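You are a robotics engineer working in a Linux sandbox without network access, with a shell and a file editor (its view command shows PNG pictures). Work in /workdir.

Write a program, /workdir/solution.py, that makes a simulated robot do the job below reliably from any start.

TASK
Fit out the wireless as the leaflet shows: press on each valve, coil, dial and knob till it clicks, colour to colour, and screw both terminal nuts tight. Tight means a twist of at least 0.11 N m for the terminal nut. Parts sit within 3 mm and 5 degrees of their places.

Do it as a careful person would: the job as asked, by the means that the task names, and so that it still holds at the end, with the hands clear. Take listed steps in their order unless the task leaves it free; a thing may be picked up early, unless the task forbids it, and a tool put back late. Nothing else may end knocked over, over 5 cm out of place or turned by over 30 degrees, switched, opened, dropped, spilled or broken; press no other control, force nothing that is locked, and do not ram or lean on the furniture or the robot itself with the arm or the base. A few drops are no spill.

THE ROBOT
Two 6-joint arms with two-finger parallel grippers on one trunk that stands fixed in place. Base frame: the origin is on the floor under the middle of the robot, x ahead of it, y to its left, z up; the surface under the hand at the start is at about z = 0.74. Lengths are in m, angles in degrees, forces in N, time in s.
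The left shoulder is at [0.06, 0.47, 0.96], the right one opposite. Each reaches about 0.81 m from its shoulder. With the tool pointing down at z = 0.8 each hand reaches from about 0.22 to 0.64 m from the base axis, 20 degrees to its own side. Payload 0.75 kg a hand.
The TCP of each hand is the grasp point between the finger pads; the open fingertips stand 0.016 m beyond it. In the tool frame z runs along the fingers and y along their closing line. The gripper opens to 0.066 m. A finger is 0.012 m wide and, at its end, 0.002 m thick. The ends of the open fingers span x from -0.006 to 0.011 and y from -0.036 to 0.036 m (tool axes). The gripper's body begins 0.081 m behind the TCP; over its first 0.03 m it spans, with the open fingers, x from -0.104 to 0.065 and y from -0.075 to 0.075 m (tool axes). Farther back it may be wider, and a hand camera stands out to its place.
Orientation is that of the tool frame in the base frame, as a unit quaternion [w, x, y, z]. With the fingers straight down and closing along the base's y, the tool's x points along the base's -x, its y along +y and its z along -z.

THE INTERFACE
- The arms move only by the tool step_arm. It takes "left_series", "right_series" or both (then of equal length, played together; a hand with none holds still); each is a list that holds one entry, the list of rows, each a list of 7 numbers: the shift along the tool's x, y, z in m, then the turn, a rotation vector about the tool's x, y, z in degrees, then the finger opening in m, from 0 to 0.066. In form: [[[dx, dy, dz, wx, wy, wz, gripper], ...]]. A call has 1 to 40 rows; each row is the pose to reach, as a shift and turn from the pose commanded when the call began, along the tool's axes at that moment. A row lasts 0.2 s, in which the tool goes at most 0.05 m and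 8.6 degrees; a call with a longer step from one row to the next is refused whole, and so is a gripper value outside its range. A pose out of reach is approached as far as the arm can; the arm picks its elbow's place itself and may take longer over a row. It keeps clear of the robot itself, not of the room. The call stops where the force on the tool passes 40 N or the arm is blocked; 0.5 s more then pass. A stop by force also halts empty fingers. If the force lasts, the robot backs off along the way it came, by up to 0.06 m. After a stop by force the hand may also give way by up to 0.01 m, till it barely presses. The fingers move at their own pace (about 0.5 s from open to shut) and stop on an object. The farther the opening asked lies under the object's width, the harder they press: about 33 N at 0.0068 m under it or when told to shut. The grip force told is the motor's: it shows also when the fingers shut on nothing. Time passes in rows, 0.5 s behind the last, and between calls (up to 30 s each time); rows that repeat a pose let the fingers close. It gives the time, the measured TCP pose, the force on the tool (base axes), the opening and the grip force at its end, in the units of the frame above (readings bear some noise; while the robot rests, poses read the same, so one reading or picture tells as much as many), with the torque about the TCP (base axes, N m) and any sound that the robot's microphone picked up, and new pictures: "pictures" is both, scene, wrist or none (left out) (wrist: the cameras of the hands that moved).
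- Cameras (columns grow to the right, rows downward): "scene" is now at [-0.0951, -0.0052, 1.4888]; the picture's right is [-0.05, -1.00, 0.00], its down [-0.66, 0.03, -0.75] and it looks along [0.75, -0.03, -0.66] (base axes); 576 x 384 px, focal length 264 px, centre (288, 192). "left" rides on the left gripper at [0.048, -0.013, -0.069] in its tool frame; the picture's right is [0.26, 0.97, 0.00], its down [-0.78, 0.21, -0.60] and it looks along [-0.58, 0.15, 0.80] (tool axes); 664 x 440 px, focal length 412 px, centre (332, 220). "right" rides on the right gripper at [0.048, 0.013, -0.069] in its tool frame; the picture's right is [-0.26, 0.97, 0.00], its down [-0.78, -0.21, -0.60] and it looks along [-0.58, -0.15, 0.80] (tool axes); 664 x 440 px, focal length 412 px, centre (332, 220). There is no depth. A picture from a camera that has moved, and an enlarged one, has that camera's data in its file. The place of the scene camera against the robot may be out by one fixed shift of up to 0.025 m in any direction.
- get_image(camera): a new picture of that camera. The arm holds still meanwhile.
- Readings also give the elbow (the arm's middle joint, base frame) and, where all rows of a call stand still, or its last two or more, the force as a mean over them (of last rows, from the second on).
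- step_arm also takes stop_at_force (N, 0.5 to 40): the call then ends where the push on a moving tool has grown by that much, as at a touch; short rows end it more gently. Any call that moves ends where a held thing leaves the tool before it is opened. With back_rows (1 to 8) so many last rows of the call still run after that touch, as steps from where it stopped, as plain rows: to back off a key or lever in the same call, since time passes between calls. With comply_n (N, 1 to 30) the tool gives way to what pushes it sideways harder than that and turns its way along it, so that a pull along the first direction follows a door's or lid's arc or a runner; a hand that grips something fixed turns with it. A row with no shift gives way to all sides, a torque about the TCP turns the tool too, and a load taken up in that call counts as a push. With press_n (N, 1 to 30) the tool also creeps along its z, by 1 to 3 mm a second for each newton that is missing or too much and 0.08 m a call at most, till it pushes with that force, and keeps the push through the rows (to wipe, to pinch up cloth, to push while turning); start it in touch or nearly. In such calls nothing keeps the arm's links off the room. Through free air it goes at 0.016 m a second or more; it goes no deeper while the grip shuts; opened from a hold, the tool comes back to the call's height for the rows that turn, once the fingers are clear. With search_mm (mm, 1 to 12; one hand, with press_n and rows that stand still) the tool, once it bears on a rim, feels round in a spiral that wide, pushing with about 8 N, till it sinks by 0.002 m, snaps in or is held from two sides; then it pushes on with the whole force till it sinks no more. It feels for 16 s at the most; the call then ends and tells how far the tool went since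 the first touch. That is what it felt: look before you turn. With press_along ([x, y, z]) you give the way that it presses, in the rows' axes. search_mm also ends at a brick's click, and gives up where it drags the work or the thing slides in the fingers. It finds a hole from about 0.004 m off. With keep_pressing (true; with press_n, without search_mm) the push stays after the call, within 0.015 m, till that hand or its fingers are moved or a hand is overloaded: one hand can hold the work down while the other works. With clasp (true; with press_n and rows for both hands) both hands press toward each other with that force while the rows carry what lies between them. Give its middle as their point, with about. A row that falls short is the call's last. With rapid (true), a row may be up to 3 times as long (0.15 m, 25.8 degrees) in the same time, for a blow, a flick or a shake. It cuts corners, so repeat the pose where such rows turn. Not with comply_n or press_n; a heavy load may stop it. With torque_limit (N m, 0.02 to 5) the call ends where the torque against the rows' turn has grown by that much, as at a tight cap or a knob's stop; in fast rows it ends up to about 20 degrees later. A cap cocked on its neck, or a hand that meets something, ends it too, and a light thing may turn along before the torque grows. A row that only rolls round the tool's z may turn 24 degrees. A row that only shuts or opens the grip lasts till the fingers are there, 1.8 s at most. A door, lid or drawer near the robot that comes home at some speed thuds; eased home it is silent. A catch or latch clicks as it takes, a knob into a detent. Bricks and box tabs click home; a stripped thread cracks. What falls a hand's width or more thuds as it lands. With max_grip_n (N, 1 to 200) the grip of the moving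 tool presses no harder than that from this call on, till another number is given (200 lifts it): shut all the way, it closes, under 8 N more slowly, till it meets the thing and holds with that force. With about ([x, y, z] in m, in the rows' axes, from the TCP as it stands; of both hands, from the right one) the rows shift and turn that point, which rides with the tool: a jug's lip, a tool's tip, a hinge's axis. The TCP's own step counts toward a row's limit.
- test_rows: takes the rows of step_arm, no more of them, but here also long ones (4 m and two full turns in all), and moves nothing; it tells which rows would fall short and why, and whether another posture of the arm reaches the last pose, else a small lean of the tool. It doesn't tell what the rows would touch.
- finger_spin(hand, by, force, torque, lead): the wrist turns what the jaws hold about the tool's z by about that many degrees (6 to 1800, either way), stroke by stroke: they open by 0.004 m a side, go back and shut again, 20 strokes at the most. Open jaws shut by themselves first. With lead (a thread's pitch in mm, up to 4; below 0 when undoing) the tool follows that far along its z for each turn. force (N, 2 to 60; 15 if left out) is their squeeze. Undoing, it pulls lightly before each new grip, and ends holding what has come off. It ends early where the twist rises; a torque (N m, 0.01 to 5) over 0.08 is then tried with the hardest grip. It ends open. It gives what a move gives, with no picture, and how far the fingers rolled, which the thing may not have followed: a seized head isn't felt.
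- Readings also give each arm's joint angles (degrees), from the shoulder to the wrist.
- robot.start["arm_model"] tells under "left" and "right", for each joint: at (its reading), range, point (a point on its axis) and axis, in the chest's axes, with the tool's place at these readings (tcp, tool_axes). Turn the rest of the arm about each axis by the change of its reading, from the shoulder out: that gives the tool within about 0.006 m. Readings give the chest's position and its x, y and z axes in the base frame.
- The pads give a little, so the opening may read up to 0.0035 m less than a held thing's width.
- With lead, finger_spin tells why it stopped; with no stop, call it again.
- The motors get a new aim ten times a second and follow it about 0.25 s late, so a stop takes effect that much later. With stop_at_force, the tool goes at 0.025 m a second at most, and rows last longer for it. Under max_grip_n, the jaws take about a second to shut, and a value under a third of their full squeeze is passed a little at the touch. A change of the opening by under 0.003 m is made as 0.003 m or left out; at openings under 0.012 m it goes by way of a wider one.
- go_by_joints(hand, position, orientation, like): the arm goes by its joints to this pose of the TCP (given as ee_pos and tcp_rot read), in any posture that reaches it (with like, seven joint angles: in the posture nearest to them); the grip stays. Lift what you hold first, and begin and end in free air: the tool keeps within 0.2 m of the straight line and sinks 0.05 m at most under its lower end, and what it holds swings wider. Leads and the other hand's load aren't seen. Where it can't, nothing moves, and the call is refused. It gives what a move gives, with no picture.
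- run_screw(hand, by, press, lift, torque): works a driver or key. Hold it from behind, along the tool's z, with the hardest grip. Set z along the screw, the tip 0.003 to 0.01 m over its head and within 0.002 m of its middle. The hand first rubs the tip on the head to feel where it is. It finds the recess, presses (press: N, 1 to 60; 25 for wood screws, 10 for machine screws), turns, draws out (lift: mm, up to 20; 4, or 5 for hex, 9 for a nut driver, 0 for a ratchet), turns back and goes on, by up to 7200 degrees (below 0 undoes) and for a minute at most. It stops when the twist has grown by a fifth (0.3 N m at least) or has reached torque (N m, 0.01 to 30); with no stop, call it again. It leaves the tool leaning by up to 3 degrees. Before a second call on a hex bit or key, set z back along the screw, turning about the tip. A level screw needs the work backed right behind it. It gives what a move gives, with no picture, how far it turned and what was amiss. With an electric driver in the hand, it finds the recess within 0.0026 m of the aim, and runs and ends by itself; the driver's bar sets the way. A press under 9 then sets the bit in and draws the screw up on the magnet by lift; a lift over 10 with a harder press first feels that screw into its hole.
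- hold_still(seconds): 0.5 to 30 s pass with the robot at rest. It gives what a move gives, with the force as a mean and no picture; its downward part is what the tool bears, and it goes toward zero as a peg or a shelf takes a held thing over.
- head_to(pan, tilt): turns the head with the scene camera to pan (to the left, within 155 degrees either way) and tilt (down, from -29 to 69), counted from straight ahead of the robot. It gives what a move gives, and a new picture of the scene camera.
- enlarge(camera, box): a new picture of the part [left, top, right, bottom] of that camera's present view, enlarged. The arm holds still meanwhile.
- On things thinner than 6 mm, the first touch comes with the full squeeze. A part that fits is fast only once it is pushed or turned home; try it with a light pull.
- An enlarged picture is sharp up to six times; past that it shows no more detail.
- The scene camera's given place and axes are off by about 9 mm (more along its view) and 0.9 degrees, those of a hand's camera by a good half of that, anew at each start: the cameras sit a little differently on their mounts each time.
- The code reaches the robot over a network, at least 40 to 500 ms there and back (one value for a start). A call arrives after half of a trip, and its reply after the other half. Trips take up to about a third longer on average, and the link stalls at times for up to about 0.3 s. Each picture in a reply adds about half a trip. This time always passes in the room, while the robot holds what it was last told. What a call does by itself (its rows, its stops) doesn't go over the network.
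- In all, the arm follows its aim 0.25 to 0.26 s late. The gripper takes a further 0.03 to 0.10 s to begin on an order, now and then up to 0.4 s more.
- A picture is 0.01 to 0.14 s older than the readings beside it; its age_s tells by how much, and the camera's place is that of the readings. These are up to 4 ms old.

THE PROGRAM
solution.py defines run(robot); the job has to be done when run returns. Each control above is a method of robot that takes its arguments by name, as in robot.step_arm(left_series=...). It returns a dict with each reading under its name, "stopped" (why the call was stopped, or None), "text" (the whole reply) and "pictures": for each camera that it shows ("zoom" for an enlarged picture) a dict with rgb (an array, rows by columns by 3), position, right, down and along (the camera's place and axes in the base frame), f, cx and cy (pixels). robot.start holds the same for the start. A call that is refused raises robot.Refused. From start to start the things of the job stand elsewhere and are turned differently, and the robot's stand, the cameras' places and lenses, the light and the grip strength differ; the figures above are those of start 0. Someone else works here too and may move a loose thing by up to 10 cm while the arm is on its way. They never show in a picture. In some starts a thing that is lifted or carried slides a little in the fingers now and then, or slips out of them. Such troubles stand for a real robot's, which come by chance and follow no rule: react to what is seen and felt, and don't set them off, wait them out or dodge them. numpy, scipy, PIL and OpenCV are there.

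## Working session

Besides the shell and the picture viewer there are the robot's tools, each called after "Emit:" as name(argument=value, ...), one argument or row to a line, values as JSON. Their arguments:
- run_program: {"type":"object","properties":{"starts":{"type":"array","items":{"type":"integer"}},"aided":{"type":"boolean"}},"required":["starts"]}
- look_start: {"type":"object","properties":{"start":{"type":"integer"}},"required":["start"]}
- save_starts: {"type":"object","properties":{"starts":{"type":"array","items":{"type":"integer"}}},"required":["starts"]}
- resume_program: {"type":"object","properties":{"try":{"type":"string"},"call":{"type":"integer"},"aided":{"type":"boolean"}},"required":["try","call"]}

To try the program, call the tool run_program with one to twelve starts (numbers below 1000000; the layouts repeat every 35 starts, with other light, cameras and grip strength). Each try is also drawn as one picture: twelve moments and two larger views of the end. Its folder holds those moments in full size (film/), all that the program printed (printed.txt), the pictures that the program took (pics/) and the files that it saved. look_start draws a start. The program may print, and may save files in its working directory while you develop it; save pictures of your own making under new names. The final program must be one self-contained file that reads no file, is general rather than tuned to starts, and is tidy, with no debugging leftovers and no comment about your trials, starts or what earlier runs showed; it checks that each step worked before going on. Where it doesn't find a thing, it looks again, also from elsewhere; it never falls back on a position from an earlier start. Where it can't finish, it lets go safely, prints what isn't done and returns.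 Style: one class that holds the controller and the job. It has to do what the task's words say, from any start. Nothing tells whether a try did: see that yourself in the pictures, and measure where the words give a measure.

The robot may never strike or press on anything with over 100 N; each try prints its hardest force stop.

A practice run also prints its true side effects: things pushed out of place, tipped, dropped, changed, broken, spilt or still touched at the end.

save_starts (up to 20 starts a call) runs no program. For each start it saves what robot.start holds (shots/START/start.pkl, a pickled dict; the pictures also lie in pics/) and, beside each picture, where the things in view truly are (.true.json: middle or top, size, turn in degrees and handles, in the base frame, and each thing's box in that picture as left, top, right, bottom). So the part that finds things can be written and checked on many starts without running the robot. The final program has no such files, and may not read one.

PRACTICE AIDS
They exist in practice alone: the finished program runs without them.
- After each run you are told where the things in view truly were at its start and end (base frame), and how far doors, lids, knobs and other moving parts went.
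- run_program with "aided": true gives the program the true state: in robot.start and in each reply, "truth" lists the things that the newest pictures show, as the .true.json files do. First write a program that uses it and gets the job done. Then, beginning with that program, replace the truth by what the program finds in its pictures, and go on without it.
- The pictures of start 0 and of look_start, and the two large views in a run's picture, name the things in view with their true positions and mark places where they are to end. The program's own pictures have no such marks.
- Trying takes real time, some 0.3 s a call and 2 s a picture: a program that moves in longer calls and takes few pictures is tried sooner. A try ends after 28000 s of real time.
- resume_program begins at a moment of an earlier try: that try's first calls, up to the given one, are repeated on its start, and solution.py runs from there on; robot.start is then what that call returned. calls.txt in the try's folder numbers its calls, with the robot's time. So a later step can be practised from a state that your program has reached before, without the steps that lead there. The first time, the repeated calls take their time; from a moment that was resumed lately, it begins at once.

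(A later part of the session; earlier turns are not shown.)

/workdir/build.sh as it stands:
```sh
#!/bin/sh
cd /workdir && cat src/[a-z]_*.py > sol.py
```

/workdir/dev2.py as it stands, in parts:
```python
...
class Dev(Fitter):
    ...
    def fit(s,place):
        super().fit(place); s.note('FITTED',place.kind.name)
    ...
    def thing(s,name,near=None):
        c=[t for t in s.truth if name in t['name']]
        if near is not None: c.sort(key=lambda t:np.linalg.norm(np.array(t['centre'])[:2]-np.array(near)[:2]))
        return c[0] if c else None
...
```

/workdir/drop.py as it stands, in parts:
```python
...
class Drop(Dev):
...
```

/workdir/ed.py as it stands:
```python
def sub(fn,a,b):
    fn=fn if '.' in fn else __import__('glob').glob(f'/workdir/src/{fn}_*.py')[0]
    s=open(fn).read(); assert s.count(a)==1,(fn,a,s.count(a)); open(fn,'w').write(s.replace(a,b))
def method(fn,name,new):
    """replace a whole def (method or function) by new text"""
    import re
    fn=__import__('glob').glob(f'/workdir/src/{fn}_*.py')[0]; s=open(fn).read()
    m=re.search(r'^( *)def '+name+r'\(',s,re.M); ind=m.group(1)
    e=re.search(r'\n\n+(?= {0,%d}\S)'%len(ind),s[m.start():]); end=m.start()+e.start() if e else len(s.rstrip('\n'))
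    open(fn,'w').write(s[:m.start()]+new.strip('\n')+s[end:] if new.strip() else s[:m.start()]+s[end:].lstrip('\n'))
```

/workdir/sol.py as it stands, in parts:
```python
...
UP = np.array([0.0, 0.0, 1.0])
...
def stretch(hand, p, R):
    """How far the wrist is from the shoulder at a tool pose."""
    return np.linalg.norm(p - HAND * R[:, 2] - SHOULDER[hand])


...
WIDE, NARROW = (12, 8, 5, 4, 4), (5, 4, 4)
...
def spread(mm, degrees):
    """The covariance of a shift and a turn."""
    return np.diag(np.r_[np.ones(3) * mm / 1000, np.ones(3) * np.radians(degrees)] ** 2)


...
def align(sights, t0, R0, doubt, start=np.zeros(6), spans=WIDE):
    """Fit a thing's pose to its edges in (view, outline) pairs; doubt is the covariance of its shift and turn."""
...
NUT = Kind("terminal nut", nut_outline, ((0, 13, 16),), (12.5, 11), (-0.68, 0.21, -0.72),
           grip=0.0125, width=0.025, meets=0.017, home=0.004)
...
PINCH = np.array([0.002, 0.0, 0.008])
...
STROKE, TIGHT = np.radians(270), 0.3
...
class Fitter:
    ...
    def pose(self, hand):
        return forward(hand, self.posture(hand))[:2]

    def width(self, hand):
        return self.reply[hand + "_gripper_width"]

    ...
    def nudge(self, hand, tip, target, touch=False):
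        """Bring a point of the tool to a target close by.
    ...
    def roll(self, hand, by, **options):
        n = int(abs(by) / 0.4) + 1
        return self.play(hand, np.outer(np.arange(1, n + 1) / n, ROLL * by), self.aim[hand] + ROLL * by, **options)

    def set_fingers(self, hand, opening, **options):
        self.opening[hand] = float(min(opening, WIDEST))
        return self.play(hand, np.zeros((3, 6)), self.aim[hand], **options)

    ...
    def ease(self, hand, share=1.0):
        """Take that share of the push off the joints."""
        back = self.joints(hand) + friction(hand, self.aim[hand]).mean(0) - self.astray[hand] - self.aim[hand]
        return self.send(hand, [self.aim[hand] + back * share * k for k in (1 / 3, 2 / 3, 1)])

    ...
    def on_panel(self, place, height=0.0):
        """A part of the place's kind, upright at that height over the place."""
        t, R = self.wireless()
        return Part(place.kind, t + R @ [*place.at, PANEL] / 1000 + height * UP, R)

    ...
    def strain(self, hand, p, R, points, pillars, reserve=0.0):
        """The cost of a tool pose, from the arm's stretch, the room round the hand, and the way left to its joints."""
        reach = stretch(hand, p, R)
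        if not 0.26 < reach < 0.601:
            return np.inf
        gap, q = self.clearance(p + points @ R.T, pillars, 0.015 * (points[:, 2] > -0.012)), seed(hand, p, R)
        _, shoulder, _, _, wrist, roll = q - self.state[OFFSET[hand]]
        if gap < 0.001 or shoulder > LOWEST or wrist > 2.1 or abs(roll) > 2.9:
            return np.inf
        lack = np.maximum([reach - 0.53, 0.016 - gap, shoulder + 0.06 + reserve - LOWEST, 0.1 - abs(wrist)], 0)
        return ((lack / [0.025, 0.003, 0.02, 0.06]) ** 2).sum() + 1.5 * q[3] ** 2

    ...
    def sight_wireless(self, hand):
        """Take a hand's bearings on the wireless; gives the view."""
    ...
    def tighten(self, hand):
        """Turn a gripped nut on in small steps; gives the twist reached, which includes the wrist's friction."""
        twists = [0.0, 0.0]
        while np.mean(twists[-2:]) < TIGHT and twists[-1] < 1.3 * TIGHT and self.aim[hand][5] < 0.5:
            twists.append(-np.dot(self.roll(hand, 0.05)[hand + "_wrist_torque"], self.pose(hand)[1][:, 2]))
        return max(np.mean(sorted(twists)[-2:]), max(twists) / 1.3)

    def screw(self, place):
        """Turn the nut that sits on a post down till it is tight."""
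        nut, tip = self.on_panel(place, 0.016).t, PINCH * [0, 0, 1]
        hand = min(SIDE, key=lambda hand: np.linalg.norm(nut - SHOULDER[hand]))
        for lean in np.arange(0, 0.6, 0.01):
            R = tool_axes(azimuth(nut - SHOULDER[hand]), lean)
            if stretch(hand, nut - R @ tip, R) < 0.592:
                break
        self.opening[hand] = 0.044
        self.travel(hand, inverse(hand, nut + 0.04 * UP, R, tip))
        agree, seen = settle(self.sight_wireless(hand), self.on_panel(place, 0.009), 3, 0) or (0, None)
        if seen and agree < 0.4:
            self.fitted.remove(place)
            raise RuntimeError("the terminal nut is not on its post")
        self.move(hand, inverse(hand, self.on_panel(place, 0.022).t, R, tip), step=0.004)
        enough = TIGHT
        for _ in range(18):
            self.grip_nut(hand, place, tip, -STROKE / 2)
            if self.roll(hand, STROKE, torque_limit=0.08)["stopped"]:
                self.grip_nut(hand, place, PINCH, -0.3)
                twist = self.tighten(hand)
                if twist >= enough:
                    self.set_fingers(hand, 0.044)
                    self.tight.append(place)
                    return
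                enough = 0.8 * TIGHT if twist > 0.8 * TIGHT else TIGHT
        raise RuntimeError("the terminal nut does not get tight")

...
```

```bash
cd /workdir; cat dev2.py devsol.py drop.py nuts.py t7b.py ed.py tr.sh
```

```text
import pickle,time,atexit,cv2,traceback
import sol
from sol import *
np.set_printoptions(precision=1,suppress=True,linewidth=200)
D=np.radians
_settle=sol.settle
def settle_noted(view,part,mm,deg):
    r=_settle(view,part,mm,deg)
    if mm in(3,5): Dev.me.note('  S%d'%mm,part.kind.name,*(('%.2f'%r[0],(r[1].t-part.t)*1000) if r else ('NONE',)))
    return r
sol.settle=settle_noted
class Dev(Fitter):
    """logs everything; detail goes to trace.txt, only say() is printed"""
    def __init__(s,robot):
        Dev.me=s; s.log=[]; s.n=0; s.truth=robot.start.get('truth') or []; s.tr=open('trace.txt','w')
        super().__init__(robot)
        atexit.register(s.save)
    def save(s): pickle.dump(s.log,open('log.pkl','wb')); s.tr.flush()
    def snapshot(s):
        k=lambda p:(p.kind.name+('#%d'%FALLS[UPRIGHT[p.kind.name]].index(p.kind) if p.kind.fall else ''),*p[1:])
        return dict(state=s.state.copy(),doubt=s.doubt.astype(np.float64).copy(),mount=dict(s.mount),aim=dict(s.aim),astray={h:v.copy() for h,v in s.astray.items()},opening=dict(s.opening),last_seen=dict(s.last_seen),holder=s.holder,held=s.held and k(s.held),loose=[k(p) for p in s.loose],fitted=[PLACES.index(p) for p in s.fitted],tight=[PLACES.index(p) for p in s.tight],origin=s.origin and k(s.origin),calibrated=list(s.calibrated),head=s.head and (s.head.t,s.head.R,s.head.f))
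    def note(s,*a): print(s.n,*a,file=s.tr)
    def say(s,*a): print(s.n,*a); s.note(*a)
    def call(s,name,**k):
        before=s.snapshot()
        r=super().call(name,**k); s.n+=1
        if r.get('truth'): s.truth=r['truth']
        by=[f.name for f in traceback.extract_stack()[:-1] if f.filename.endswith('sol.py')]
        e={a:b for a,b in r.items() if a!='pictures'}; e.update(n=s.n,name=name,args=k,before=before,by=by)
        e['cams']={c:dict(p,rgb=cv2.imencode('.jpg',p['rgb'],[cv2.IMWRITE_JPEG_QUALITY,96,cv2.IMWRITE_JPEG_SAMPLING_FACTOR,cv2.IMWRITE_JPEG_SAMPLING_FACTOR_444])[1]) for c,p in (r.get('pictures') or {}).items()}
        s.log.append(e)
        if name=='step_arm':
            h='left' if 'left_series' in k else 'right'; x=''
            if s.holder==h:
                c=s.carrying(); pl=min(PLACES,key=lambda p:np.linalg.norm(s.on_panel(p).t-c.t)); d=(c.t-s.on_panel(pl).t)*1000
                if np.linalg.norm(d)<45: x='off %s tilt %.1f'%(d,np.degrees(np.arccos(min(1,c.R[2,2]))))
            s.note(h[0],'.'.join(b for b in by if b not in('run','fit','send','call','play')),len(k[h+'_series'][0]),'F',np.array(r[h+'_ft_force']),'Tz',r[h+'_wrist_torque'][2],'w',r[h+'_gripper_width'],x,r.get('heard') or '')
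        if r.get('stopped'): (s.note if 'screw' in by or 'search_mm' in k else s.say)('STOP',by[-4:-1],r['stopped'][:200])
        if any('out of reach' in a for a in r): s.note('SHORT')
        if r.get('heard') and r['heard']!='snap': s.say('heard',r['heard'])
        return r
    def see_wireless(s,c,p):
        f=super().see_wireless(c,p); s.fitnote('  W',c,f); return f
    def see_held(s,c,p):
        f=super().see_held(c,p); s.fitnote('  H',c,f); return f
    def fitnote(s,tag,c,f): s.note(tag,c,*(('%.2f/%d'%(f.agree,f.count),f.shift[:3]*1000,np.degrees(f.shift[3:])) if f else ('NONE',)))
    def look(s,place):
        ok=super().look(place); d=s.carrying().t-s.on_panel(place).t; k=s.thing(place.kind.name,s.carrying().t); w=s.thing('wireless'); x=''
        if k and w: x='true %s tilt %s'%((np.r_[k['centre'][:2],k['foot_top_z'][0]]-np.r_[w['centre'][:2],TABLE])*1000-turn(2,D(w['yaw']))@[*place.at,PANEL],k['tilt'])
        s.note('LOOK',d*1000,'tilt %.1f'%np.degrees(np.arccos(min(1,s.carrying().R[2,2]))),x); return ok
    def set_in(s,place,heading,feel):
        if s.flip and (PLACES.index(place)+s.flip)%2: feel=not feel
        ok=super().set_in(place,heading,feel); s.note('SETIN',place.kind.name.replace(' ','_'),'feel' if feel else 'sight',ok); return ok
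    flip=0
    def seems_gone(s,part):
        r=super().seems_gone(part); s.note('GONE?',r); return r
    def forecast(s,places):
        s.quiet=True; c=super().forecast(places); s.quiet=False; return c
    quiet=False
    def plan(s,place):
        g=super().plan(place)
        if not s.quiet: s.note('PLAN',PLACES.index(place),place.kind.name,g.hand,'lean %.0f cost %.0f'%(np.degrees(g.lean),g.cost),g.part.t*1000,g.goal.t*1000)
        return g
    def fit(s,place):
        super().fit(place); s.note('FITTED',place.kind.name)
    def screw(s,place):
        super().screw(place); s.note('TIGHT')
    def stand_up(s,part):
        s.say('STAND UP',part.kind.name,part.t*1000); super().stand_up(part)
    def prepare(s):
        if s.n: s.note('PREPARE again')
        super().prepare(); m=s.missing()
        (s.say if m else s.note)('missing',[k.name for k in m])
    def attempt(s,step,*a):
        def wrapped(*a):
            try: step(*a)
            except Exception as e: s.say('MISHAP',type(e).__name__,str(e)[:150]); s.mishaps+=1; s.save(); raise
        if s.mishaps>s.patience: return False
        return super().attempt(wrapped,*a)
    mishaps=0; patience=8
    def run(s):
        super().run()
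        s.say('END fitted',len(s.fitted),'tight',len(s.tight),'t',s.reply['t']); s.save()
    def thing(s,name,near=None):
        c=[t for t in s.truth if name in t['name']]
        if near is not None: c.sort(key=lambda t:np.linalg.norm(np.array(t['centre'])[:2]-np.array(near)[:2]))
        return c[0] if c else None
    def resume(s,run,start,n):
        import glob
        L=pickle.load(open(glob.glob(f'/workdir/runs/{run:03d}_start{start}/log.pkl')[0],'rb')); L={e['n']:e for e in L}; b=L[n+1]['before']
        K={p.kind.name:p.kind for p in PLACES}; P=lambda p:Part(K[p[0]],*p[1:])
        for k in ('state','doubt','mount','aim','astray','opening','last_seen','holder'): setattr(s,k,b[k])
        s.held=b['held'] and P(b['held']); s.loose=[P(p) for p in b['loose']]; s.fitted=[PLACES[i] for i in b['fitted']]; s.tight=[PLACES[i] for i in b['tight']]
        s.origin=b.get('origin') and P(b['origin']); s.calibrated=b.get('calibrated',list(SIDE)); s.ready=True
        s.head=b['head'] and View(None,*b['head'],0,{}); s.n=n
        s.reply=[e for k,e in L.items() if k<=n and 'left_ee_pos' in e][-1]
        s.robot.start['pictures']=pickle.load(open(f'/workdir/shots/{start%35}/start.pkl','rb'))['pictures']
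        return s
import sys; sys.path.insert(0,'/workdir')
from dev2 import *
def run(robot): Dev(robot).run()
from dev2 import *
class Drop(Dev):
    patience=30
    def tr_say(s,name,near=None):
        s.call('get_image',camera='scene')
        c=[t for t in s.truth if name in t['name'] and t['centre'][2]<0.8]
        s.say('  truth',[(t['name'],np.round(np.array(t['centre'])*1000).tolist(),t['tilt'],t['yaw']) for t in c if t['tilt']>5 or (near is not None and np.linalg.norm(np.array(t['centre'][:2])-near[:2])<0.03)])
    def toss(s,part,rng):
        picks={h:s.grips(h,part,part,True) for h in SIDE}; hand=min(SIDE,key=lambda h:picks[h][0].min())
        k=picks[hand][0].argmin()
        if picks[hand][0][k]>200: s.say('skip',part.kind.name); return False
        part=s.inspect(hand,part,picks[hand][1][k]); c,hd=s.grips(hand,part,part,True); k=c.argmin()
        s.reach_for(hand,part,*s.hold_on(part,LEANS[k],hd[k])); s.pick_up(hand,part,*s.hold_on(part,LEANS[k],hd[k]))
        low=not(part.kind.tall or part.kind.flat)
        p,R=s.pose(hand); q=shifted(hand,s.posture(hand),p+[-0.02,0,rng.uniform(0.09,0.11)])
        s.move(hand,q)
        if low:
            p,R=s.pose(hand); q=s.posture(hand).copy(); mode=rng.integers(3)
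            R2=tool_axes(azimuth(p-SHOULDER[hand]),1.3 if LEANS[k]<0.5 else 0.9)
            s.move(hand,inverse(hand,p+0.03*UP,R2))
            if mode or LEANS[k]>=0.5: s.roll(hand,rng.choice([-1,1])*rng.uniform(1.5,2.6))
        elif rng.random()<0.5: s.roll(hand,rng.choice([-1,1])*rng.uniform(0.6,1.6))
        p,R=s.pose(hand); v=R.T@np.r_[rng.normal(0,0.006,2),0.01]
        s.last_grip=s.carrying().t
        s.opening[hand]=WIDEST; s.holder=None
        s.play(hand,[np.r_[v*k,0,0,0] for k in (1,2,3)],inverse(hand,p+R@v*3,R,near=s.aim[hand]))
        s.aim[hand]=s.joints(hand)+s.lead(hand)
        s.ready=False
        return True
    def raise_it(s,name):
        for part in s.loose:
            if part.kind.name==name and part.kind.fall:
                s.say('  seen',name,'tip %.0f'%np.degrees(part.kind.fall.tip),part.t*1000,'%.0f'%np.degrees(azimuth(part.R[:,0])))
                s.stand_up(part); s.say('  STOOD',s.loose[-1].t*1000); return
        if any(k.name==name for k in s.missing()): raise RuntimeError('not found')
        s.say('  upright')
    def attempt(s,step,*a):
        for _ in range(3):
            try:
                if not s.ready: s.prepare()
                s.park_both(); step(*a); return True
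            except (RuntimeError,s.robot.Refused) as e:
                s.say('MISHAP',str(e)[:150]); s.ready=False; s.save()
        return False
    def run(s):
        s.prepare(); rng=np.random.default_rng(int(s.robot.start['left_ee_pos'][0]*1e4))
        kinds=[NUT,KNOB,DIAL,list(COILS.values())[rng.integers(2)],list(VALVES.values())[rng.integers(4)]]
        for k in rng.permutation(5):
            kind=kinds[k]; c=[p for p in s.loose if p.kind is kind]
            if not c: continue
            part=c[rng.integers(len(c))]; s.say('TOSS',kind.name,part.t*1000)
            try:
                if not s.toss(part,rng): continue
            except RuntimeError as e: s.say('toss fail',e); s.ready=False
            s.withdraw(); s.tr_say(kind.name)
            ok=s.attempt(s.raise_it,kind.name)
            s.withdraw(); s.tr_say(kind.name,s.loose[-1].t); s.save()
            if not ok: s.say('GIVE UP'); break
        s.save()
from dev2 import *
class Nuts(Dev):
    def run(s):
        for p in LEAFLET[0]: s.attempt(s.finish,p)
        s.park_both(); s.save()
from t7 import *
for n in range(int(sys.argv[1]),35,2):
    f=layout(n); out=[]; mx=0
    for step in LEAFLET:
      for place in f.in_order(step):
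        s=place.kind.name[0]
        for leg in range(3):
            try: g=f.plan(place)
            except RuntimeError as e: s+='X'; f.loose=[p for p in f.loose if p.kind is not place.kind or place.kind in(KNOB,NUT,DIAL)]; break
            f.loose=[p for p in f.loose if p is not g.part]
            a=f.grip_pose(g.part,*f.hold_on(g.part,g.lean,g.heading)); hd=azimuth(g.turned[:,0])+np.pi/2*g.part.kind.flat
            b=f.grip_pose(g.goal,*f.hold_on(g.goal,g.lean,hd)); r=max(stretch(g.hand,p+.035*UP,R) for p,R in(a,b))
            s+='%s%d/%d'%(g.hand[0].upper(),round(np.degrees(g.lean)),g.cost)+('!%.0f'%(r*1000) if r>.598 else '')
            if g.goal.t[2]>TABLE+.01: break
            f.loose.append(g.goal._replace(R=g.turned)); s+='>'
        f.fitted.append(place)
        if '!' in s or 'X' in s or g.cost>25: out.append(s)
    print(n,' '.join(out),flush=True)
def sub(fn,a,b):
    fn=fn if '.' in fn else __import__('glob').glob(f'/workdir/src/{fn}_*.py')[0]
    s=open(fn).read(); assert s.count(a)==1,(fn,a,s.count(a)); open(fn,'w').write(s.replace(a,b))
def method(fn,name,new):
    """replace a whole def (method or function) by new text"""
    import re
    fn=__import__('glob').glob(f'/workdir/src/{fn}_*.py')[0]; s=open(fn).read()
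    m=re.search(r'^( *)def '+name+r'\(',s,re.M); ind=m.group(1)
    e=re.search(r'\n\n+(?= {0,%d}\S)'%len(ind),s[m.start():]); end=m.start()+e.start() if e else len(s.rstrip('\n'))
    open(fn,'w').write(s[:m.start()]+new.strip('\n')+s[end:] if new.strip() else s[:m.start()]+s[end:].lstrip('\n'))
#!/bin/sh
# tr.sh run start from to [all]
f=$(ls -d runs/$(printf %03d $1)_start$2/ | head -1)trace.txt
awk -v a=$3 -v b=$4 '$1>=a && $1<=b' $f | { if [ -z "$5" ]; then grep -v "^[0-9]*   [HWS]"; else cat; fi; } | cut -c1-170 | sed 's/set_in\.//; s/attempt.//; s/screw\./s./; s/travel.move/tm/; s/set_fingers/fing/; s/lower.nudge/ln/; s/  */ /g; s/\[ /[/g'
```

```bash
cd /workdir; cat n1.py off.py; ls runs | tail -30; sed -n 145,160p src/b_vis.py; sed -n 1,105p src/c_shapes.py
```

```text
from off import *
import sys
def height(f,view,place):
    best=None
    for h in (0.004,0.007,0.010):
        _,t,R=f.on_panel(place,h)
        fit=align([(view,NUT.outline)],t,R,spread([0.3,0.3,3],0.3),spans=(8,5,4,3))
        if best is None or fit.agree>best.agree: best=fit
    return best
for run,sts in ((40,[105,106,107,116,117,118,119,120,121,122,123,75]),(43,[129,130,131])):
  for st in sts:
    L=load(run,st); o=[]
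    for e in L[:-1]:
        if e['cams'] and 'screw' in e['by']:
            f=restore(run,st,e['n']); f.state=L[e['n']]['before']['state']; h=cam(e); view=blinded(f.view(h,pic(e)),f.hands_in(h))
            place=min(LEAFLET[0],key=lambda p:np.linalg.norm(f.on_panel(p).t-f.pose(h)[0]))
            fit=height(f,view,place); z=(fit.t-f.on_panel(place).t)[2]*1000
            T=[t for t in e.get('truth') or [] if 'nut' in t['name'] and np.linalg.norm(np.array(t['centre'])-fit.t)<.03]
            o.append('%s %.1f/%s %.2f/%d'%('G' if 'grip_nut' in e['by'] else 'h',z,'%.0f'%(T[0]['centre'][2]*1000-804) if T else '?',fit.agree,fit.count))
    print(st,' | '.join(o),flush=True)
import pickle,glob,cv2,time
from sol import *
import sol
from mont import mont
np.set_printoptions(precision=1,suppress=True,linewidth=200)
KINDS={p.kind.name:p.kind for p in PLACES}
KINDS|={k.name+'#%d'%i:f for k in FALLS for i,f in enumerate(FALLS[k])}
_c={}
def load(run,start):
    if (run,start) not in _c:
        _c.clear(); _c[run,start]=pickle.load(open(glob.glob(f'/workdir/runs/{run:03d}_start{start}/log.pkl')[0],'rb'))
    return _c[run,start]
def pic(e):
    (c,p),=list(e['cams'].items())[:1]
    return dict(p,rgb=cv2.imdecode(p['rgb'],1))
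def cam(e): return e['args'].get('camera') or list(e['cams'])[0]
class R0: pass
def restore(run,start,n,when='before'):
    L=load(run,start); r=R0()
    r.start=dict([e for e in L[:n] if 'left_ee_pos' in e][-1],pictures=pickle.load(open(f'/workdir/shots/{start%35}/start.pkl','rb'))['pictures'])
    f=Fitter(r); s=L[n-1][when]
    for k in ('state','doubt','mount','aim','astray','opening','last_seen','holder'): setattr(f,k,pickle.loads(pickle.dumps(s[k])))
    P=lambda p:Part(KINDS[p[0]],*p[1:])
    f.held=s['held'] and P(s['held']); f.loose=[P(p) for p in s['loose']]; f.fitted=[PLACES[i] for i in s['fitted']]
    if s.get('head'): f.head=View(None,*s['head'][:2],s['head'][-1],0,{})
    return f
def truth(run,start,n=10**6):
    T={}
    for e in load(run,start)[:n]:
        if e.get('truth'): T=e['truth']
    return T
def kind_of(t):
    for k in KINDS:
        if k in t['name']: return KINDS[k]
def draw(view,outline,t,R,s=1,crop=None,col=(0,255,255),im=None):
    if im is None: im=cv2.resize((255*(np.nan_to_num(view.rgb).clip(0,255)/255)**0.75).astype(np.uint8),None,fx=s,fy=s,interpolation=cv2.INTER_CUBIC)
    px=edges_in(view,outline,t,R)[1]
    for u in px: cv2.circle(im,tuple(int(a) for a in np.round(((u+.5)*s-.5)*8)),7,col,-1,cv2.LINE_AA,3)
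    if crop:
        c=(project(view,t) if not len(px) else (px.min(0)+px.max(0))/2)*s; im=cv2.getRectSubPix(im,(crop,crop),(float(round(c[0])),float(round(c[1]))))
    return im
040_start107
040_start116
040_start117
040_start118
040_start119
040_start120
040_start121
040_start122
040_start123
040_start75
041_start124
041_start125
041_start126
041_start127
041_start128
041_start129
041_start130
041_start131
041_start132
041_start133
041_start134
041_start135
042_start125
043_start129
043_start130
043_start131
044_start129
045_start129
046_start129
047_start134
    fits = [align([(view, outline)], t, R, doubt, spans=spans) for spans in (WIDE, NARROW)]
    if blur > 3:
        roll = np.r_[np.cross(view.R[:, 2], t - points.mean(0)), view.R[:, 2]]
        wide = min(4.0, 2 * np.degrees(np.sqrt(roll[3:] @ doubt[3:, 3:] @ roll[3:])) // 1.5)
        trials = np.outer(np.radians(1.5) * np.arange(-wide, wide + 1), roll)
        _, start = vote(view, outline, t, R, doubt, min(96, 2.5 * blur), trials)
        fits.append(align([(view, outline)], t, R, doubt, start, WIDE[1:]))
    fits = [fit for fit in fits
            if fit.count >= least and fit.shift @ np.linalg.solve(doubt, fit.shift) < max(12, fit.count / 4)]
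    return max(fits, key=lambda fit: fit.agree * fit.count**0.25, default=None)


# ---------------------------------------------------------------- what the things look like
# An outline is a table of edge points: place, tangent, the way inward, and the colour that rises inward.

RED, YELLOW, GREEN, BLUE = (1, -0.5, -0.5), (0.5, 0.5, -1), (-0.7, 1, -0.3), (-0.8, -0.2, 1)
ORANGE, PURPLE, BRASS, WOOD, HOLE = (0.8, -0.4, -0.6), (0.3, -1, 0.7), (0.7, 0.3, -1), (1, -0.4, -0.6), (-1, 0, 0.5)
AXIS = (0, 0)
PANEL = 56.0
COLUMNS = (-35, 23, 81, 139)
SOCKETS = {colour: (x, 62) for colour, x in zip((RED, YELLOW, GREEN, BLUE), COLUMNS)}
PATCHES = {ORANGE: (-148, 62), PURPLE: (-96, 62)}
KNOB_SPINDLES = [(x, 10) for x in COLUMNS]
DIAL_SPINDLES = [(-45, -48), (-128, -48)]
POSTS = [(60, -60), (135, -60)]


def line(a, b, inward, colour, n):
    a, b = np.array(a, float), np.array(b, float)
    points = a + np.outer(np.arange(n) + 0.5, b - a) / n
    return np.c_[points, np.tile([*(b - a) / np.linalg.norm(b - a), *inward, *colour], (n, 1))]


def arc(centre, z, r, colour, n, middle=0.0, half=np.pi):
    a = middle + half * ((2 * np.arange(n) + 1) / n - 1)
    out = np.c_[np.cos(a), np.sin(a), 0 * a]
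    return np.c_[[*centre, z] + r * out, np.cross(UP, out), -out, np.tile(colour, (n, 1))]


def near_arc(centre, z, r, eye, colour, n, half=1.3):
    return arc(centre, z, r, colour, n, azimuth(eye[:2] - centre), half)


def far_arc(centre, z, r, eye, colour, n, half=np.pi / 2):
    return arc(centre, z, r, colour, n, azimuth(centre - eye[:2]), half)


def flanks(centre, r0, z0, r1, z1, eye, colour, n):
    """The two lines along which an upright cone or cylinder is seen against its ground."""
    away, slope = eye - [*centre, z0], (r1 - r0) / (z1 - z0)
    half = np.arccos(np.clip((r0 + slope * away[2]) / (np.hypot(*away[:2]) + 1e-6), -1, 1))
    outs = [turn(2, azimuth(away) + a)[:, 0] for a in (half, -half)]
    return np.vstack([line([*centre, z0] + r0 * e, [*centre, z1] + r1 * e, -e, colour, n) for e in outs])


def unhidden(table, eye, pillars):
    """The edge points that no pillar (x, y, radius, foot, top) hides from the eye."""
    x, y, r, foot, top = np.transpose(pillars)[..., None]
    sight = eye - table[:, :3]
    low, high = np.sort(np.clip((np.array([foot, top]) - table[:, 2]) / (sight[:, 2] + 1e-9), 0, 1), axis=0)
    dx, dy = table[:, 0] - x, table[:, 1] - y
    k = np.clip(-(dx * sight[:, 0] + dy * sight[:, 1]) / ((sight[:, :2] ** 2).sum(1) + 1e-9), low, high)
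    return table[~((np.hypot(dx + k * sight[:, 0], dy + k * sight[:, 1]) < r) & (high > low)).any(0)]


def wireless_outline(eye, pillars=()):
    edges, pillars = [], list(pillars)
    for colour, at in SOCKETS.items():
        edges += [arc(at, PANEL, 24.63, colour, 36), arc(at, PANEL + 11, 15.33, DARK, 28),
                  far_arc(at, PANEL + 11, 18, eye, LIGHT, 12)]
        pillars.append((*at, 17.4, PANEL, PANEL + 10.4))
    for at in KNOB_SPINDLES + DIAL_SPINDLES:
        edges += [flanks(at, 2.8, PANEL + 1, 2.8, PANEL + 9, eye, BRASS, 4),
                  far_arc(at, PANEL + 13, 1.7, eye, BRASS, 3, 1.0)]
        pillars.append((*at, 2.4, PANEL, PANEL + 10))
    for at in POSTS:
        edges += [far_arc(at, PANEL + 3.85, 8.66, eye, BRASS, 12), far_arc(at, PANEL + 17.1, 2, eye, BRASS, 3, 1.0),
                  flanks(at, 2.9, PANEL + 10, 2.9, PANEL + 15, eye, BRASS, 3)]
        pillars.append((*at, 2.6, PANEL, PANEL + 15))
    for s in (1, -1):
        for colour, (x, y) in PATCHES.items():
            edges += [line([x + s * 13.7, y - 24, PANEL], [x + s * 13.7, y + 24, PANEL], [-s, 0, 0], colour, 10),
                      line([x - 13.5, y + s * 24.2, PANEL], [x + 13.5, y + s * 24.2, PANEL], [0, -s, 0], colour, 7)]
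            pillars.append((x, y + s * 9.5, 2.5, PANEL, PANEL + 12))
        zx, zy = PANEL - 3.8 * (s * eye[:2] > (168, 93))
        edges += [line([s * 167.7, -92, zx], [s * 167.7, 92, zx], [s, 0, 0], WOOD, 24),
                  line([-167, s * 92.6, zy], [167, s * 92.6, zy], [0, s, 0], WOOD, 40)]
        if s * eye[0] > 180:
            edges.append(line([s * 178.2, -98, 2.8], [s * 178.2, 98, 2.8], [s, 0, 0], LIGHT, 20))
        if s * eye[1] > 105:
            edges.append(line([-173, s * 103.6, 2.8], [173, s * 103.6, 2.8], [0, s, 0], LIGHT, 30))
    return unhidden(np.vstack(edges), eye, pillars)


def knob_outline(eye):
    return np.vstack([arc(AXIS, 19.2, 7.87, BRASS, 40), near_arc(AXIS, 0.4, 12.55, eye, ANY, 14),
                      far_arc(AXIS, 18.6, 12.25, eye, ANY, 20, 1.4), flanks(AXIS, 12.8, 1.5, 12.8, 17.5, eye, ANY, 4)])


def nut_outline(eye):
    collar = np.vstack([near_arc(AXIS, 0.3, 8.7, eye, ANY, 22), flanks(AXIS, 8.6, 0.8, 8.6, 4.5, eye, ANY, 3)])
    return np.vstack([arc(AXIS, 15.9, 3.12, DARK, 24), near_arc(AXIS, 7, 12.85, eye, ANY, 14),
                      near_arc(AXIS, 15.9, 12.2, eye, ANY, 14), far_arc(AXIS, 15.4, 12.4, eye, ANY, 20, 1.4),
                      flanks(AXIS, 12.85, 8, 12.85, 14.5, eye, ANY, 4), unhidden(collar, eye, [(0, 0, 12.3, 7.3, 16)])])


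def dial_outline(eye):
    edges = [arc(AXIS, 24.1, 10.36, BRASS, 40), near_arc(AXIS, 0.8, 28.2, eye, ANY, 30, np.pi / 2),
             far_arc(AXIS, 1.6, 28.2, eye, ANY, 24), far_arc(AXIS, 23.4, 16.2, eye, ANY, 14, 1.0)]
    return unhidden(np.vstack(edges), eye, [(0, 0, 15, 3, 22)])


def valve_outline(colour, eye):
    edges = [flanks(AXIS, 14.85, 3, 14.85, 28, eye, colour, 14), flanks(AXIS, 7.5, 47, 7.5, 64, eye, DARK, 8),
             flanks(AXIS, 14.45, 38, 19.05, 56, eye, ANY, 8)]
    if eye[2] > 8:
        edges.append(near_arc(AXIS, 1.7, 14.75, eye, colour, 20))
```

```bash
cd /workdir; cp -r src src_047; cat > e2.py <<'EOF'
from ed import *
sub('g','''        if not 0.26 < reach < 0.601:
''','''        if reach < 0.26 or max(reach, stretch(hand, p + 0.035 * UP, R)) > 0.6:
''')
method('h','grip_nut','''
    def grip_nut(self, hand, place, tip):
        """Shut the hand on the nut on a post, with the point tip on the nut's axis."""
        for allowed in (0.002, 0.002, 0.002, 0.003, 0.003, 0.004):
            (p, R), target = self.pose(hand), self.on_panel(place, 0.016).t
            if np.linalg.norm((p + R @ tip - target) * [1, 1, 0.8]) < allowed:
                self.set_fingers(hand, 0.0)
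                return self.check_nut(hand)
            self.nudge(hand, tip, target)
            self.ease(hand)
        raise RuntimeError("the fingers do not get round the terminal nut")

    def check_nut(self, hand):
        if abs(self.width(hand) - NUT.width) > 0.004:
            raise RuntimeError("the terminal nut is not in the fingers")

    def wind_back(self, hand, angle):
        """Open the fingers round the nut and roll them back to an angle."""
        self.set_fingers(hand, 0.04)
        self.roll(hand, angle - self.aim[hand][5])

    def nut_is_down(self, hand, place):
        """Whether the nut on a post is seen to have come down to its washer."""
        sights, doubt = [(self.sight_wireless(hand), NUT.outline)], spread([0.3, 0.3, 3], 0.3)
        guesses = [self.on_panel(place, NUT.home + height) for height in (0.0, 0.003, 0.006)]
        fits = [align(sights, t, R, doubt, spans=WIDE[1:]) for _, t, R in guesses]
        return max(fits, key=lambda fit: fit.agree).t[2] < guesses[1].t[2]
''')
sub('h','''            self.grip_nut(hand, place, tip, -STROKE / 2)
            if self.roll(hand, STROKE, torque_limit=0.08)["stopped"]:
                self.grip_nut(hand, place, PINCH, -0.3)
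                twist = self.tighten(hand)
                if twist >= enough:
                    self.set_fingers(hand, 0.044)
                    self.tight.append(place)
                    return
                enough = 0.8 * TIGHT if twist > 0.8 * TIGHT else TIGHT
''','''            self.wind_back(hand, -STROKE / 2)
            self.grip_nut(hand, place, tip)
            if not self.roll(hand, STROKE, torque_limit=0.08)["stopped"]:
                continue
            self.wind_back(hand, -0.3)
            if self.nut_is_down(hand, place):
                self.grip_nut(hand, place, PINCH)
                twist = self.tighten(hand)
                if twist >= enough:
                    self.set_fingers(hand, 0.044)
                    self.tight.append(place)
                    return
                enough = 0.8 * TIGHT if twist > 0.8 * TIGHT else TIGHT
''')
sub('h','''        return max(np.mean(sorted(twists)[-2:]), max(twists) / 1.3)
''','''        self.check_nut(hand)
        return max(np.mean(sorted(twists)[-2:]), max(twists) / 1.3)
''')
sub('dev2.py','''    def stand_up(s,part):''','''    def nut_is_down(s,h,p):
        r=super().nut_is_down(h,p); k=s.thing('nut',s.on_panel(p).t); (s.note if r else s.say)('NUT DOWN',r,k and k['centre'][2]); return r
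    def stand_up(s,part):''')
EOF
python3 e2.py; ./build.sh; awk 'length>120' src/*.py
sed -i 's/spans=(8,5,4,3)/spans=WIDE[1:]/' n1.py
(timeout 560 python3 t7b.py 0 > o1.txt 2>&1 &) ; timeout 560 python3 t7b.py 1 > o2.txt 2>&1; sleep 15; cat o1.txt o2.txt | sort -n
```

```text
0 
1 
2 
3 
4 
5 
6 
7 
8 
9 
10 
11 
12 
13 yR36/19!598
14 
15 
16 
17 
18 yR45/9!598
19 
20 
21 
22 
23 
24 
25 
26 
27 
28 
29 
30 
31 
32 
33 pL60/31
34 
```

```bash
cd /workdir; timeout 280 python3 n1.py | cut -c1-200; cat > solution.py <<'EOF'
import sys; sys.path.insert(0,'/workdir')
from drop import *
def run(robot): Drop(robot).run()
EOF
```

```text
105 h 11.3/10 0.76/80 | G 7.7/8 0.70/98 | G 4.2/4 0.74/96 | h 11.9/10 0.67/80 | G 4.7/4 0.64/80
106 h 10.1/10 0.73/80 | G 3.9/4 0.66/90 | h 10.1/10 0.71/80 | G 3.6/4 0.68/80
107 h 9.4/10 0.68/80 | G 3.2/4 0.66/80 | h 9.3/10 0.63/80 | G 3.3/4 0.63/80
116 h 10.1/10 0.69/80 | G 3.9/4 0.65/80 | h 10.3/10 0.68/80 | G 3.3/4 0.70/80
117 h 10.4/10 0.68/80 | G 5.9/6 0.64/85 | G 3.4/4 0.72/92 | h 9.4/10 0.70/80 | G 4.2/4 0.67/80
118 h 9.6/10 0.65/80 | G 7.2/8 0.70/90 | G 3.3/4 0.60/88 | h 12.3/10 0.62/80 | G 5.1/4 0.66/84
119 h 9.9/10 0.69/80 | G 3.5/4 0.65/92 | h 10.1/10 0.66/80 | G 3.2/4 0.66/86
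120 h 9.8/10 0.72/84 | G 3.9/4 0.72/96 | h 9.9/10 0.69/80 | G 3.5/4 0.63/86
121 h 9.9/10 0.67/80 | G 6.4/4 0.70/94 | h 9.7/10 0.69/80 | G 2.6/4 0.64/84
122 h 9.4/10 0.72/80 | G 4.2/4 0.65/88 | h 9.4/10 0.70/80 | G 3.5/4 0.68/88
123 h 9.6/10 0.73/80 | G 5.9/4 0.68/90 | h 9.5/10 0.68/80 | G 2.4/4 0.67/80
75 h 9.4/10 0.68/80 | G 3.9/4 0.68/80 | h 9.0/10 0.69/80 | G 3.7/4 0.67/80
129 h 10.4/10 0.71/80 | G 3.8/4 0.68/80 | h 9.6/10 0.70/80 | G 4.5/4 0.60/80
130 h 11.7/10 0.71/80 | G 7.1/7 0.69/96 | G 3.8/4 0.74/94 | h 11.9/10 0.66/80 | G 5.3/4 0.65/80
131 h 10.3/10 0.67/80 | G 3.0/4 0.64/80 | h 9.7/10 0.67/80 | G 4.4/4 0.67/80
```

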